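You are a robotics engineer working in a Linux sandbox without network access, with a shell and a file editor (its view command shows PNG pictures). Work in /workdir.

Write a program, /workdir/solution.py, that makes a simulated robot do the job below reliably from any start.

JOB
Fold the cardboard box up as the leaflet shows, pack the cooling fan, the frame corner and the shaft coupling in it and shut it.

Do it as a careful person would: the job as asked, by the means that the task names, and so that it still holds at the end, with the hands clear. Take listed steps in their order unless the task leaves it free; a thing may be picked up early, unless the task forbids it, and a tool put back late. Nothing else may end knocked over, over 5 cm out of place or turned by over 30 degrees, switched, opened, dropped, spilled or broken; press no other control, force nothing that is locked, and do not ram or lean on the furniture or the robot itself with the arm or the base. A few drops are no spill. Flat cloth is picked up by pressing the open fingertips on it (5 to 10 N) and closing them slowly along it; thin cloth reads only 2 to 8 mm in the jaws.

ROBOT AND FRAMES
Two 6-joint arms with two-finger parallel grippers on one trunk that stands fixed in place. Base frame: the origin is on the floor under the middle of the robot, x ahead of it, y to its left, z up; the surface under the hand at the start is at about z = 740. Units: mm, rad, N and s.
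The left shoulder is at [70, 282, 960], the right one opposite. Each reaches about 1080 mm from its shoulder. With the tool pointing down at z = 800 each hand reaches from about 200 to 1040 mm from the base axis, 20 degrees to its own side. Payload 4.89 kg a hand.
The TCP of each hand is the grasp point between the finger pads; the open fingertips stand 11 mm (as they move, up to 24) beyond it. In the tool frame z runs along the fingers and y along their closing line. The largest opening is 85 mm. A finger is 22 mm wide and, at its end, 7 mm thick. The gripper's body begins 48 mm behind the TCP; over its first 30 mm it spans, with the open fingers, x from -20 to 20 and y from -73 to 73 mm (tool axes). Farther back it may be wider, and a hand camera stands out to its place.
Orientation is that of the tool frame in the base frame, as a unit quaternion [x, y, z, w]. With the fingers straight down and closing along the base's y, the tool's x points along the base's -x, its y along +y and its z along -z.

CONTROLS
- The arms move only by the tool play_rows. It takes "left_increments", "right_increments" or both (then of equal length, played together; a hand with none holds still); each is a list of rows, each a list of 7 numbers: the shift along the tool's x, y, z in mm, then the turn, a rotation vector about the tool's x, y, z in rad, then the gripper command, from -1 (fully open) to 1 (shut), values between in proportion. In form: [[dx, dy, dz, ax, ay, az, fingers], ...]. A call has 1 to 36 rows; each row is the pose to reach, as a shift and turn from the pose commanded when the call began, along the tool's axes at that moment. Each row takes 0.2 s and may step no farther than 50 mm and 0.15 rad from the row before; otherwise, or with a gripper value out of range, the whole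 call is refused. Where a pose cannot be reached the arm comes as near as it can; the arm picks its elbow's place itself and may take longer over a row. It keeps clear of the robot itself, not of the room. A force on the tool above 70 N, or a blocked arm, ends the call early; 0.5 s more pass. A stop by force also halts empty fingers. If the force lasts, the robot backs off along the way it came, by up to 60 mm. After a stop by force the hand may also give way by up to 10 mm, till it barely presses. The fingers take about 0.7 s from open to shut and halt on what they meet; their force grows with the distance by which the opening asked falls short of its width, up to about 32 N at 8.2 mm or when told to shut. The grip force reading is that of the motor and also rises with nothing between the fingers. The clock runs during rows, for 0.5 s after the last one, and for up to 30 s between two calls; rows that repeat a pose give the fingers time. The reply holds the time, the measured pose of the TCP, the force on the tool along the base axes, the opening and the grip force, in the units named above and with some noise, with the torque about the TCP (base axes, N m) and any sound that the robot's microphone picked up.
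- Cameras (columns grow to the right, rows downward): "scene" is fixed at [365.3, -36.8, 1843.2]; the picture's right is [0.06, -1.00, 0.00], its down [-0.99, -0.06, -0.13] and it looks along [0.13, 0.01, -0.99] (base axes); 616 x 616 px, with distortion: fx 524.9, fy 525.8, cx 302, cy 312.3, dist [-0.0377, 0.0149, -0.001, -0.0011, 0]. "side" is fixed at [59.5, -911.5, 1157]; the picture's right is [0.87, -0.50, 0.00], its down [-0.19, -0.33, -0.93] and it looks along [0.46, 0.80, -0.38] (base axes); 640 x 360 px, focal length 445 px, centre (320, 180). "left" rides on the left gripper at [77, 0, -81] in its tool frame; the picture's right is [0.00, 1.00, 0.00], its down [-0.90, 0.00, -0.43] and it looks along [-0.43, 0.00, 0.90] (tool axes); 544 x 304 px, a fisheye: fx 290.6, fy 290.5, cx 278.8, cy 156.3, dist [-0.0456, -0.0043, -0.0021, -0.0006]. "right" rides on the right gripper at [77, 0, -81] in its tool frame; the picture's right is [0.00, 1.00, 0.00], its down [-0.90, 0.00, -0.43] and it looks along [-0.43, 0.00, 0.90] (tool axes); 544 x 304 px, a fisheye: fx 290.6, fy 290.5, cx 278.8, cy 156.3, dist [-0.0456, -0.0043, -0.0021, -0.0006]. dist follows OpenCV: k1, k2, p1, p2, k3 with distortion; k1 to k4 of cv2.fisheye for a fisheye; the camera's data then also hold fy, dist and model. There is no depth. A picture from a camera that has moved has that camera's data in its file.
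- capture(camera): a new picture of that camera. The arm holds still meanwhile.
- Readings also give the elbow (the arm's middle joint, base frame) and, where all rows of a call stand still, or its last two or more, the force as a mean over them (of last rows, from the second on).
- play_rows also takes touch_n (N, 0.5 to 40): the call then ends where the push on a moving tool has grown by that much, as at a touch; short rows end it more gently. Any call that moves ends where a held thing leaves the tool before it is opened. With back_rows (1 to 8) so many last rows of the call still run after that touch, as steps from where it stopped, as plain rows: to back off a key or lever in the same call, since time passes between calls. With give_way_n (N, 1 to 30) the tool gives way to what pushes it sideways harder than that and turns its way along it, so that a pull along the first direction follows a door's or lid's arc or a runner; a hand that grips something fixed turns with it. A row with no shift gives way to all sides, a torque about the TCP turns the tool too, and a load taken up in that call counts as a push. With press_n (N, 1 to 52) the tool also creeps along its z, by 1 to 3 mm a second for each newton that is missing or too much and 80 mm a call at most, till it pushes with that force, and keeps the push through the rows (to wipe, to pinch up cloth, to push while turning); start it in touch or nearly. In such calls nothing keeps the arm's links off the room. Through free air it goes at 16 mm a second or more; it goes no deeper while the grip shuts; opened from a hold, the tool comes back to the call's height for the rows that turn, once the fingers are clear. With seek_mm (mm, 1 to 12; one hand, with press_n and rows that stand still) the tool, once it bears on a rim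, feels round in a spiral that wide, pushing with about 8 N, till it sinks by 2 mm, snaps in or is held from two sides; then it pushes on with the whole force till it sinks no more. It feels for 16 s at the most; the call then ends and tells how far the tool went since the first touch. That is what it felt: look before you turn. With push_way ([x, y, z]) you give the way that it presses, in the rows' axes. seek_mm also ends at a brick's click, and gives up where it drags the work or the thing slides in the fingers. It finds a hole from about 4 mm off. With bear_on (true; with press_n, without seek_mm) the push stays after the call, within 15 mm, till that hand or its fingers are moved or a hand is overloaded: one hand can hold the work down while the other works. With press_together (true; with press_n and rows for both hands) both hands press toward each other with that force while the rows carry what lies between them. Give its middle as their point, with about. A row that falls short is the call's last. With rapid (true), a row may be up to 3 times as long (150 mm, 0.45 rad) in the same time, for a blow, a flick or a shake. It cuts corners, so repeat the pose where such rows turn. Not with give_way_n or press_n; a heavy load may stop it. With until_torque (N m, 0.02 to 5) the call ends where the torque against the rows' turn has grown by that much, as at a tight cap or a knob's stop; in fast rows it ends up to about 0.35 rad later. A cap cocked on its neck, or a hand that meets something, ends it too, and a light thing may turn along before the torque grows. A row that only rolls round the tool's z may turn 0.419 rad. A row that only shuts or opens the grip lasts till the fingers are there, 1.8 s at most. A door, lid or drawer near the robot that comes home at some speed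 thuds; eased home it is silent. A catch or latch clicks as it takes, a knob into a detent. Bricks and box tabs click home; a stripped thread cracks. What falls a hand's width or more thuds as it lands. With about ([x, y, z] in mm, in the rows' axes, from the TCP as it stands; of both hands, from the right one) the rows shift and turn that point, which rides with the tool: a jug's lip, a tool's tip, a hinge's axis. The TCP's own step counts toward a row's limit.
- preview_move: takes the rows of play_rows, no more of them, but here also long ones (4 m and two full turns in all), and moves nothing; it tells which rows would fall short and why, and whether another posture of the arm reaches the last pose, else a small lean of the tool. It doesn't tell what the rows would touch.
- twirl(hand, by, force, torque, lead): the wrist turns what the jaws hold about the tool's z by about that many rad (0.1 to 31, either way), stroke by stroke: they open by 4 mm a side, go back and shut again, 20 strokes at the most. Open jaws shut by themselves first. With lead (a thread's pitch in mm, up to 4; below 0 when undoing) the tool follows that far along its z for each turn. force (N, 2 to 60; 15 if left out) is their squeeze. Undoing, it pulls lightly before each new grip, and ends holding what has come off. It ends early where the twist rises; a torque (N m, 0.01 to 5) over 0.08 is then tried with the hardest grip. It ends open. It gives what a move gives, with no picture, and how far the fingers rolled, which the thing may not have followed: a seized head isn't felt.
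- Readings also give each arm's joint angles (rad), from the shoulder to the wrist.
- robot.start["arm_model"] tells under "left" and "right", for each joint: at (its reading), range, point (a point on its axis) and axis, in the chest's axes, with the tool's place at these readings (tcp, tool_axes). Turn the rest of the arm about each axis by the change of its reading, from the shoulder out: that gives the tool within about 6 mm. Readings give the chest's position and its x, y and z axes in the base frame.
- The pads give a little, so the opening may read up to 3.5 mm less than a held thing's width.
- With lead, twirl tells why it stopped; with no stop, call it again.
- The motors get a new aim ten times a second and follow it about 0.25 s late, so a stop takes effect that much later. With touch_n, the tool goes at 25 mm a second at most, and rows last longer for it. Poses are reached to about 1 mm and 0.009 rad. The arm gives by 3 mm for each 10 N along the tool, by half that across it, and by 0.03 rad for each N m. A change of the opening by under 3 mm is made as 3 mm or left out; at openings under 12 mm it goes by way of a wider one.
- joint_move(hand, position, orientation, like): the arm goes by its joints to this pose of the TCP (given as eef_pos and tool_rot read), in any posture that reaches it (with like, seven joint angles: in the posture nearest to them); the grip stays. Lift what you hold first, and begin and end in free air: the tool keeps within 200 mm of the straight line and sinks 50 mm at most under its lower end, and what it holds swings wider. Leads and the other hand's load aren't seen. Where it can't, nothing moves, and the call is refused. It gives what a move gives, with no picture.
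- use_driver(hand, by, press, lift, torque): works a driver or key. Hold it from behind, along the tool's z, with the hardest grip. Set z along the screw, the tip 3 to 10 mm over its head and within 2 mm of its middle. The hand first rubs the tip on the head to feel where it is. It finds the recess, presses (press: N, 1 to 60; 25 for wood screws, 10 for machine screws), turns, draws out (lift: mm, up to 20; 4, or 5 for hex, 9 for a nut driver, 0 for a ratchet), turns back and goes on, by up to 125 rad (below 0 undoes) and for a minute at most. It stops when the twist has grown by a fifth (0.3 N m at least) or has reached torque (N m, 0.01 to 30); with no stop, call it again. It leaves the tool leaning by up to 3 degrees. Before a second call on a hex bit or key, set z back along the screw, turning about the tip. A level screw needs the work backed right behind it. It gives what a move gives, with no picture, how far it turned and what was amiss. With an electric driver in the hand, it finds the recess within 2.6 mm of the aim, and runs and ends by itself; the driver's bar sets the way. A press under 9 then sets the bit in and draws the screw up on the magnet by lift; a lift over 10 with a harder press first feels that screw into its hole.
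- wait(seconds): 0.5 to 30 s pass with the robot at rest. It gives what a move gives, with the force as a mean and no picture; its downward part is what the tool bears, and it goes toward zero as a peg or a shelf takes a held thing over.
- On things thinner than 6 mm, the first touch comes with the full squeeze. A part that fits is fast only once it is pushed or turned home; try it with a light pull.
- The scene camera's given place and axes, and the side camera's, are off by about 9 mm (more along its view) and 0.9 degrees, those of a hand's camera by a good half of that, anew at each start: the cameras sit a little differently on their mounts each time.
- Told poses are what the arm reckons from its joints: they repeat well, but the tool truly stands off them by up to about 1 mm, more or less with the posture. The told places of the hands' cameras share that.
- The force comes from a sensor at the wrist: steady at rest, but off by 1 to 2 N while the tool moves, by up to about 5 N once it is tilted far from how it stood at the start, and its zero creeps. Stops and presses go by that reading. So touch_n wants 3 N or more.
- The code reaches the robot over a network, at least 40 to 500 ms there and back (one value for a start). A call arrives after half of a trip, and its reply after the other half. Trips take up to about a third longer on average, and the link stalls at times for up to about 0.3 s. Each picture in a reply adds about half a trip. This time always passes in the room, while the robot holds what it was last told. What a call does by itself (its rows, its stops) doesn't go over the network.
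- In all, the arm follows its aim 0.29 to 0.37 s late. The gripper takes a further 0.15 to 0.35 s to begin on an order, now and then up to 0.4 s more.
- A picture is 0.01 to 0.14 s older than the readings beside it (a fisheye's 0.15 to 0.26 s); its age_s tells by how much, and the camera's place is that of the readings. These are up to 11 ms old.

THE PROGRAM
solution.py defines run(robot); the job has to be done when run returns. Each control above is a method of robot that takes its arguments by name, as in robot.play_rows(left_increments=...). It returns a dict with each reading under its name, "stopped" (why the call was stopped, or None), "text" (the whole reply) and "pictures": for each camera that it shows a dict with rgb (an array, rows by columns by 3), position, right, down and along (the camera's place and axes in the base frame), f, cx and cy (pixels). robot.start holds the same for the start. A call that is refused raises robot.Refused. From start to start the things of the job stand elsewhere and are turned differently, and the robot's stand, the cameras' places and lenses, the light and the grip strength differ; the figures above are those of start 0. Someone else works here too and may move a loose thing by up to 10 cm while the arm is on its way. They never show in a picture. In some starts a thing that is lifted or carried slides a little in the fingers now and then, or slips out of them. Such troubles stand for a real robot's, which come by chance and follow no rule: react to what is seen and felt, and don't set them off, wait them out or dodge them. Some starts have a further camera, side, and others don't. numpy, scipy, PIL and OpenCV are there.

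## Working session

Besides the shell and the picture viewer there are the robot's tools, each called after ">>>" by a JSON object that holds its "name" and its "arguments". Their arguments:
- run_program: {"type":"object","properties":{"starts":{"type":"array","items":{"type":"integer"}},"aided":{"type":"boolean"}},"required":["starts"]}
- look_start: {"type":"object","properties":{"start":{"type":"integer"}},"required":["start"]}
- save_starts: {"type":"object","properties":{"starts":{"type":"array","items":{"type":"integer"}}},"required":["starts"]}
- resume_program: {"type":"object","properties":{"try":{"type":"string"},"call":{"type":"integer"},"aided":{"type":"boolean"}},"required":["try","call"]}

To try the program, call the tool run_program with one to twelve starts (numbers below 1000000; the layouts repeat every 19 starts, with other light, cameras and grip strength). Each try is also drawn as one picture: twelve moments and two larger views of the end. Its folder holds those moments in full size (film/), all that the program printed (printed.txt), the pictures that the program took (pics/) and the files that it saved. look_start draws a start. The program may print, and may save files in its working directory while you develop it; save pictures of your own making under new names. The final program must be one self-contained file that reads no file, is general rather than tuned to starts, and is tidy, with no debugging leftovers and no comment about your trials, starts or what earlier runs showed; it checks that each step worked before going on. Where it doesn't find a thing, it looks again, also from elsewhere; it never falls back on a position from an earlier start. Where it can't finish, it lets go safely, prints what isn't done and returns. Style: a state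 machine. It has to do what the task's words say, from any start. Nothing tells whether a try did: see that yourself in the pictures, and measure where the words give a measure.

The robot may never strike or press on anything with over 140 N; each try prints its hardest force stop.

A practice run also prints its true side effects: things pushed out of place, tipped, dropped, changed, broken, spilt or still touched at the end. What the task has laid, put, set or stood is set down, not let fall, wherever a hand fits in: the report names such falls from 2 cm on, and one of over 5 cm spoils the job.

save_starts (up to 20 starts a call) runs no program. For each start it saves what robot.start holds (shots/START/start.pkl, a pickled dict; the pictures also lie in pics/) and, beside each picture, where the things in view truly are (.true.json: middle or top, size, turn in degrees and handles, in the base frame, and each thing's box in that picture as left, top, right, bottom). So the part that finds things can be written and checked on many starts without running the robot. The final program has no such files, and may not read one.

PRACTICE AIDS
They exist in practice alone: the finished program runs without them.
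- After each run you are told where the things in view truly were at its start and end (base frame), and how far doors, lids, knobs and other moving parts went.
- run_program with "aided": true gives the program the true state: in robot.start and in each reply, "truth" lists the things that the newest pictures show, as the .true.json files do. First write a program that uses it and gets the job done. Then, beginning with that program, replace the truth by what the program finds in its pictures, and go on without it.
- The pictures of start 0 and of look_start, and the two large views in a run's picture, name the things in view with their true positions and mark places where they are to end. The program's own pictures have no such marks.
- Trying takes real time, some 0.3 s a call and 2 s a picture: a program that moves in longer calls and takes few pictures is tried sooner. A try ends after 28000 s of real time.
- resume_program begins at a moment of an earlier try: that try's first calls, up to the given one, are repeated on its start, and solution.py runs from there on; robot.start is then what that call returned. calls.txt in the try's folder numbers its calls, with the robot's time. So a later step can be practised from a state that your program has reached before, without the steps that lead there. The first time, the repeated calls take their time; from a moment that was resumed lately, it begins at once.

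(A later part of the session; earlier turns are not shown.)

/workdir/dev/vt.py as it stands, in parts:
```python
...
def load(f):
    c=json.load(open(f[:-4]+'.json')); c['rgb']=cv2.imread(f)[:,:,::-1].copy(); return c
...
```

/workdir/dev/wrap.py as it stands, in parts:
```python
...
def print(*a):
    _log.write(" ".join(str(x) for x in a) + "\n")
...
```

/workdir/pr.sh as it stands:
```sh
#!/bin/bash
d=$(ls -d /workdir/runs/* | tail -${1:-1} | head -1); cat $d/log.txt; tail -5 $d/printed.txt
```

```bash
cd /workdir && ./pr.sh | cut -c1-230
```

```text
== BACK_WALL #0 459s pics 0 F.back ear=85 N.back ear=84 F.lid wing=94 N.lid wing=93 lid flap=53 F.side=90 N.side=90 inner=87 rim=92
    #2 461s L [  -0.9 -171.4   91.2] F[-0.4  0.   0. ] w0  
    #3 464s L [-40.3  89.9 234.7] F[-0.2 -0.9 -0.1] w85  N.front ear=90 front=90 F.front ear=90
  #5 464s fit l+r q0.79 [77. 80.] [440.6  63.2   0.4] moved [ 1.   0.6 -0.3] err [ 1.6  0.2 -0.6] {'far wing': 95}  0.2s
    #6 467s L [-48.6  78.7  67.6] F[-0.7 -0.7  0. ] w40  
    #7 469s L [-48.4  78.8  35.1] F[ 0.   0.2 -0.2] w40  
    #8 471s L [-47.9  78.5  34.8] F[0.2 0.4 0. ] w10  
    #9 477s R [  87.7 -256.5   69.9] F[-0.1 -0.8 -0.6] w40  
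    #10 480s R [  90.5 -222.1   20. ] F[-1.  -0.7 -1. ] w40  
    #11 482s R [  90.4 -221.7   19.6] F[-0.8 -1.3 -0.8] w3  F.lid wing=90
    #12 490s R [ 90.7 -60.1 142.3] F[ 0.6 -2.1  0.7] w3  lid=5 F.back ear=90
    #13 495s R [  90.1 -191.2  230.5] F[-0.2  0.4 -0.7] w40  back=37 N.back ear=86
    #14 497s L [-60.2  78.2 110. ] F[-0.1  0.5 -0.6] w40  lid=0
    #15 501s L [-39.9  89.8 234.9] F[-1.3 -0.2 -0.7] w85 R [ -39.9 -255.4  235. ] F[ 0.2  0.1 -0.3] w85  
  #17 501s fit l+r q0.73 [66. 77.] [439.8  63.5   0. ] moved [-0.7  0.4 -0.4] err [0.8 0.5 0. ]   0.2s
  #17 501s fit l+r q0.72 [67. 75.] [439.8  63.7   0. ] moved [ 3.3  0.6 -0.4] err [0.8 0.7 0. ]   0.2s
== PACK #17 501s pics 4 
    #18 504s L [478.8 290.3 155.7] F[-0.3 -1.   0.1] w85  
  sight cooling fan left 0.88 [543.9 266.6] -27 err [ 0.9 -0.4] yaw -118.0
    #20 506s L [496.9 266.4 154.8] F[-0.5  0.4 -1.1] w85  
  sight cooling fan left 0.89 [543.9 266.6] -27 err [ 0.9 -0.4] yaw -118.0
    #22 509s L [-0.   1.  56.2] F[ 0.2 -0.4  0. ] w66  
    #23 512s L [ 0.   0.1 15.7] F[ 0.5 -0.1  0.3] w66  
    #24 514s L [0.4 0.4 8.1] F[-0.  -0.6  0.3] w66 stopped in row 8 (left hand): touch 
    #25 516s L [-0.4 -1.1 10.6] F[ 0.2 -0.4 -0.4] w48  
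    #26 518s L [-0.2 -1.  10.3] F[-0.4 -0.  -0.4] w40  
    #27 520s L [-0.9 -1.3 74.9] F[ 0.  -0.3 -1.3] w40  
    #28 523s L [48.8 -4.6 75. ] F[-0.3 -0.7 -0.6] w40  F.back ear=86
  #29 523s fit r q0.75 [75.] [441.   63.4  -0.4] moved [ 1.1 -0.1 -0.4] err [ 2.   0.4 -0.4]   0.1s
    #30 526s L [48.6 -4.5 17.3] F[-0.4 -0.4  0.5] w40  
    #31 529s L [48.9 -4.4  5.3] F[ 0.5 -0.2  0.2] w40 stopped in row 8 (left hand): touch 
    #32 531s L [48.9 -4.4  7.5] F[ 0.2 -0.1 -0.1] w54  
    #33 533s L [ 49.7  -4.4 110.1] F[-0.4 -0.5  0.3] w54  
    #34 535s L [389.7  63.9 169.9] F[-0.4 -0.5 -1. ] w85  
== PACK #35 535s pics 8 
    #36 538s L [428.8 314.3 155.3] F[ 0.3 -0.9 -1. ] w85  
  sight frame corner left 0.70 [473.4 314.6] -42 err [ 1.4 -0.4] yaw -132.0
    #38 541s L [ 0.3  0.5 56. ] F[ 0.2  0.1 -0.2] w68  
    #39 544s L [-0.4 -0.  16. ] F[-0.2 -0.1 -0.1] w68  
    #40 546s L [-0.6 -0.   8. ] F[ 0.1 -0.3  1.3] w68 stopped in row 7 (left hand): touch 
    #41 548s L [ 0.7  0.3 10.4] F[-0.3 -0.8 -0.9] w50  
    #42 550s L [ 0.6 -0.1 11. ] F[ 0.4 -0.6 -0.2] w42  
    #43 552s L [ 0.4 -0.2 76.1] F[-0.1  0.1 -0.7] w42  
    #44 555s L [-1.7 -5.  75.8] F[0.3 0.  0.3] w42  
  #45 555s fit r q0.76 [76.] [438.7  62.8   0.4] moved [-2.3 -0.6  0.8] err [-0.3 -0.2  0.4]   0.1s
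    #46 559s L [-2.1 -4.4 18.2] F[ 0.2 -0.2 -1.3] w42  
    #47 561s L [-1.4 -4.5  4.6] F[0. 0. 0.] w42 stopped in row 9 (left hand): touch 
    #48 564s L [-1.5 -4.5  7.1] F[-0.1  0.1 -0.5] w56  
    #49 566s L [ -2.9  -4.3 110.1] F[-0.5 -0.2 -1.1] w56  
    #50 568s L [387.9  62.7 169.6] F[ 0.9  0.1 -1.1] w85  
== PACK #51 568s pics 11 
    #52 571s L [357.7 362.2 154.4] F[-0.5 -0.6 -1.4] w85  
  sight shaft coupling left 0.83 [404.4 362.6] 0 err [ 2.4 -0.4] yaw -124.0
    #54 573s L [ 0.6  0.6 56. ] F[0.6 0.9 0.3] w51  
    #55 576s L [-0.3 -0.1 15.9] F[-0.3  0.5 -0.7] w51  
    #56 578s L [-0.   0.4  7.9] F[ 0.4 -0.6  0.6] w51 stopped in row 7 (left hand): touch 
    #57 579s L [ 0.  -0.  10.3] F[-0.3 -0.6 -0.6] w33  
    #58 582s L [ 0.  -0.1  9.6] F[ 0.1  0.  -0.3] w25  
    #59 584s L [-0.6 -0.  74.2] F[-0.5  0.  -0.5] w25  
    #60 588s L [-51.6  -4.8  74. ] F[ 0.3  0.8 -0.5] w25  
  #61 588s fit r q0.78 [78.] [438.7  62.9   0.4] moved [-0.   0.1 -0. ] err [-0.3 -0.1  0.4]   0.1s
    #62 591s L [-51.1  -4.5  16.4] F[-0.5  0.1 -0.5] w25  
    #63 594s L [-51.4  -4.7   4.8] F[-0.6 -0.2  0.3] w25 stopped in row 8 (left hand): touch 
    #64 596s L [-51.5  -4.7   6. ] F[-0.6 -0.1 -0.1] w39  
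    #65 598s L [-51.3  -3.6 110.3] F[-0.3  0.  -0.9] w39  
    #66 600s L [388.   62.6 169.6] F[-0.3 -0.3 -0.4] w85  
== SHUT #67 600s pics 14 
    #69 602s L [-40.4  90.1 234.7] F[ 0.2 -0.5 -0.3] w85  
  #71 602s fit l+r q0.72 [68. 75.] [440.1  63.7  -0.1] moved [ 1.5  0.7 -0.5] err [ 1.1  0.7 -0.1]   0.2s
  #71 602s fit l+r q0.72 [68. 75.] [440.1  63.7  -0.1] moved [ 1.5  0.7 -0.5] err [ 1.1  0.7 -0.1]   0.2s
    #72 607s L [  0.1 104.6  65. ] F[-0.6 -0.1  0.1] w60 R [  -0.2 -305.2   89.9] F[-1.  -1.4 -0.6] w0  
    #73 610s L [ 0.1 93.4 42.4] F[-0.3 -0.3  0.1] w60 R [  -0.4 -188.6   48.4] F[-1.4 -1.8 -0.6] w0  
    #74 616s R [ -0.8 -59.5  63.2] F[-1.2 -3.2  0. ] w69  back=90 lid=55 F.back ear=90 N.back ear=90
    #75 618s L [ -0.1  89.9 136.6] F[-0.4  0.1 -0.8] w60  
    #76 620s L [ -0.3  81.7 109. ] F[0.3 1.2 0.8] w60 R [ -0.8 -58.6  62.2] F[-0.5 -1.8 -0.5] w69  back=88 lid=61 lid flap=75
    #77 623s L [-0.4 72.2 93.9] F[-0.7  1.5  0.4] w60 R [ -0.8 -58.8  61.6] F[-0.1 -2.   0.1] w69  back=87 lid=65 lid flap=97
    #78 625s L [-0.4 72.9 80.5] F[ 0.5  2.6 -0.8] w60 R [ -0.6 -57.6  59.4] F[-2.1 -3.9  2.8] w66  lid=70 lid flap=103
    #79 628s L [-0.1 77.3 63.5] F[-1.3  2.2 -0.8] w60 R [ -0.8 -56.4  55.7] F[-1.3 -3.   3.7] w64  lid=77 lid flap=99
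    #80 629s L [-0.1 99.8 69.2] F[-0.6 -0.4 -0.4] w60  lid flap=94
    #81 631s R [ -0.8 -55.   48.5] F[ 0.1 -1.4  0.9] w60 stopped in row 5 (right hand): the held thing left the tool lid=91 lid flap=88
    #82 633s R [  0.1 -62.1  55.1] F[ 0.2  0.6 -0.8] w80  
    #83 637s L [-40.7  90.5 279.8] F[ 0.   0.  -1.3] w85 R [ -40.6 -255.9  279. ] F[ 0.1  0.5 -1. ] w85  
  #85 637s fit l+r q0.79 [93. 66.] [441.4  66.7  -0.5] moved [ 1.2  3.1 -0.5] err [ 3.4  0.7 -0.5] {'lid': 94}  0.2s
The box is folded, packed and shut.
== end #85 637s pics 18 {}
```

View /workdir/runs/038_start9/film.png

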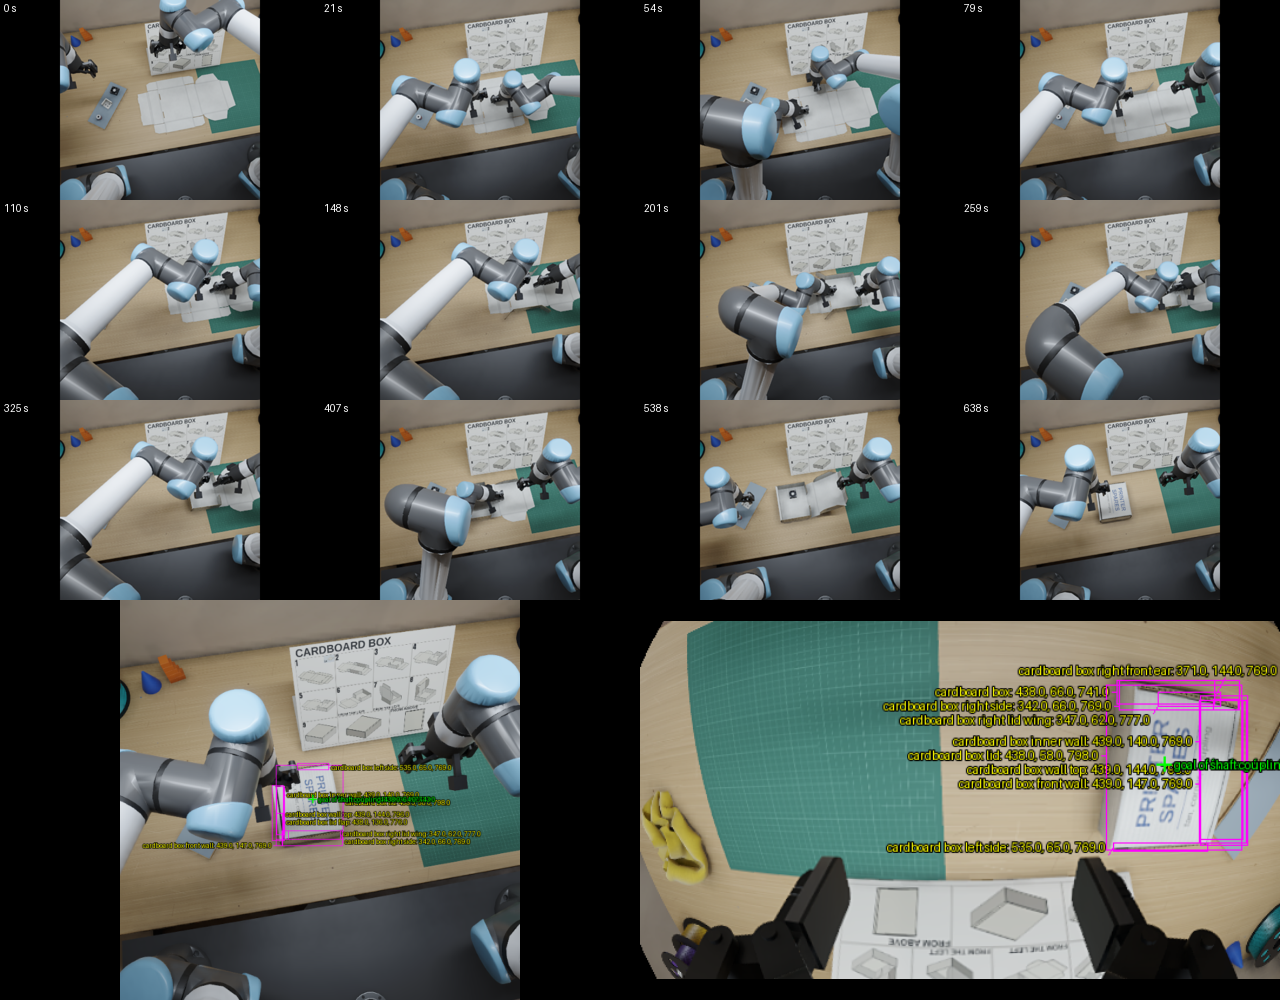

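```bash
cd /workdir && ls runs/038_start9/pics | grep png | tr '\n' ' '; cat mont.py | head -30
```

```text
235_right.png 239_left.png 240_right.png 252_left.png 253_right.png 255_left.png 257_left.png 266_right.png 272_left.png 275_left.png 283_right.png 290_left.png 292_left.png 300_right.png 307_left.png 310_left.png 311_right.png 325_left.png 326_right.png #!/usr/bin/env python3
import sys,glob,cv2,numpy as np,os,json
# usage: mont.py run(or -1) pattern [cols] [scale] [from] [to]
runs=sorted(glob.glob('/workdir/runs/*'))
a=sys.argv
run=runs[int(a[1])] if a[1].startswith('-') else [r for r in runs if os.path.basename(r).startswith(a[1])][0]
pats=a[2].split(','); cols=int(a[3]) if len(a)>3 else 3; W=int(a[4]) if len(a)>4 else 640
fs=sorted(f for p in pats for f in glob.glob(f'{run}/pics/*{p}*.png') if not os.path.basename(f).startswith('000'))
fs=fs[int(a[5]) if len(a)>5 else 0:int(a[6]) if len(a)>6 else None]
ims=[]
for f in fs:
    im=cv2.imread(f)
    if 'scene' in f or 'side' in f:
        c=json.load(open(f[:-4]+'.json'))
        try: ctr=np.array([t for t in json.load(open(f'/workdir/shots/{int(run.split("start")[1].split("_")[0])%19}/pics/000_scene.true.json'))['things'] if t['name']=='cardboard box'][0]['centre'])
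        except Exception as e: ctr=np.array([440,-190,740.])
        if os.environ.get('CTR'): ctr=np.array(eval(os.environ['CTR']),float)
        d=ctr+[0,0,40]-np.array(c['position']); z=d@c['along']; u=c['cx']+c['f']*(d@c['right'])/z; v=c['cy']+c['f']*(d@c['down'])/z
        hw=c['f']*float(os.environ.get('HW',270))/z; s=W/(2*hw)
        im=cv2.warpAffine(im,np.array([[s,0,W/2-s*u],[0,s,W*.33-s*v]]),(W,int(W*.66)),flags=cv2.INTER_CUBIC)
    else:
        im=cv2.resize(im[::-1,::-1],(W,int(W*304/544)),interpolation=cv2.INTER_CUBIC); im=np.vstack([im,np.zeros((int(W*.66)-im.shape[0],W,3),np.uint8)])
    im=np.clip((im/255.)**.8*255,0,255).astype(np.uint8)
    cv2.putText(im,os.path.basename(f)[:-4],(5,18),0,.55,(0,255,255),1); ims.append(im)
while len(ims)%cols: ims.append(ims[0]*0)
cv2.imwrite('/workdir/tmp/a.png',np.vstack([np.hstack(ims[i:i+cols]) for i in range(0,len(ims),cols)]))
print(run,len(fs))
```

```bash
cd /workdir && cat > tmp/m.py <<'P'
import sys,cv2,numpy as np,glob
run=sys.argv[1]; cols=int(sys.argv[2]); z=float(sys.argv[3])
ims=[]
for n in sys.argv[4:]:
    f=glob.glob(f'/workdir/runs/{run}*/pics/{n}_*.png')[0]
    im=cv2.resize(cv2.imread(f)[::-1,::-1],None,fx=z,fy=z,interpolation=cv2.INTER_CUBIC); cv2.putText(im,f.split('/')[-1],(5,18),0,.55,(0,255,255),1); ims.append(im)
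while len(ims)%cols: ims.append(ims[0]*0)
cv2.imwrite('/workdir/tmp/a.png',np.vstack([np.hstack(ims[i:i+cols]) for i in range(0,len(ims),cols)]))
P
python3 tmp/m.py 038 2 1.5 272 307 300 310 325 326
```

```text
(no output)
```

View /workdir/tmp/a.png

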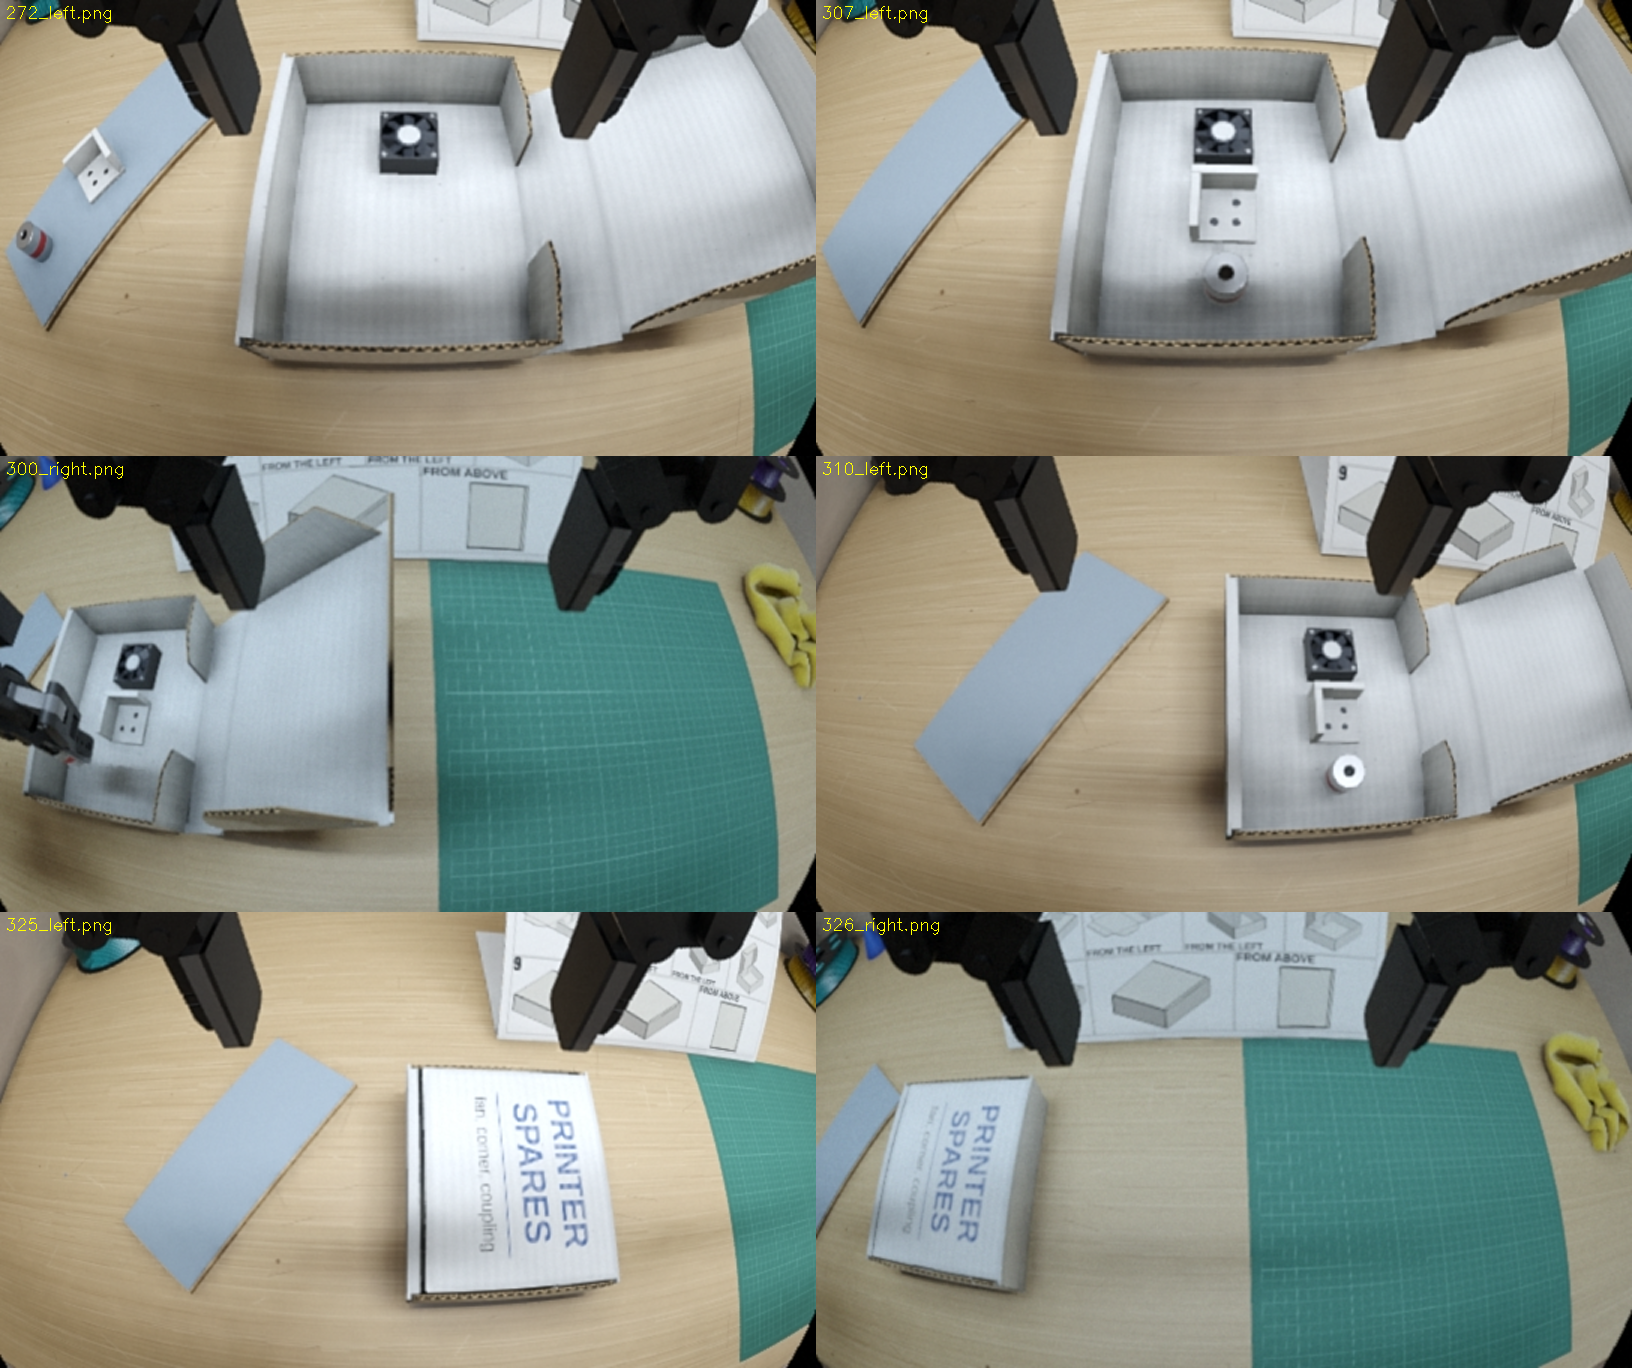

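```bash
cd /workdir && ls -la tmp/*.png | head -30; grep -l leaflet -r dev/*.py
```

```text
-rw-r--r-- 1 agent agent 2650399 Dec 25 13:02 tmp/a.png
-rw-r--r-- 1 agent agent  170721 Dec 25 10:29 tmp/b.png
-rw-r--r-- 1 agent agent 3456845 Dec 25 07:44 tmp/m0.png
-rw-r--r-- 1 agent agent 3181912 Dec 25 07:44 tmp/m1.png
-rw-r--r-- 1 agent agent 3272277 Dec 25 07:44 tmp/m2.png
-rw-r--r-- 1 agent agent  484533 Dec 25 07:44 tmp/m3.png
```

```bash
cd /workdir && python3 - <<'P'
import cv2,glob,json,numpy as np
# rectify the leaflet from several pictures of run 033
best=[]
for f in sorted(glob.glob('runs/00[2-9]_*/pics/*.png'))[:400]:
    im=cv2.imread(f)
    if 'left' in f or 'right' in f:
        c=json.load(open(f[:-4]+'.json'))
        if c['along'][2]>-0.6: best.append(f)
print(best[:20])
P
```

```text
['runs/002_start0/pics/003_right.png', 'runs/002_start0/pics/006_right.png', 'runs/002_start0/pics/008_right.png', 'runs/002_start0/pics/011_right.png', 'runs/002_start0/pics/013_right.png', 'runs/002_start0/pics/015_right.png']
```

```bash
cd /workdir && python3 tmp/m.py 002 2 1.8 003 006 008 011 013 015
```

```text
(no output)
```

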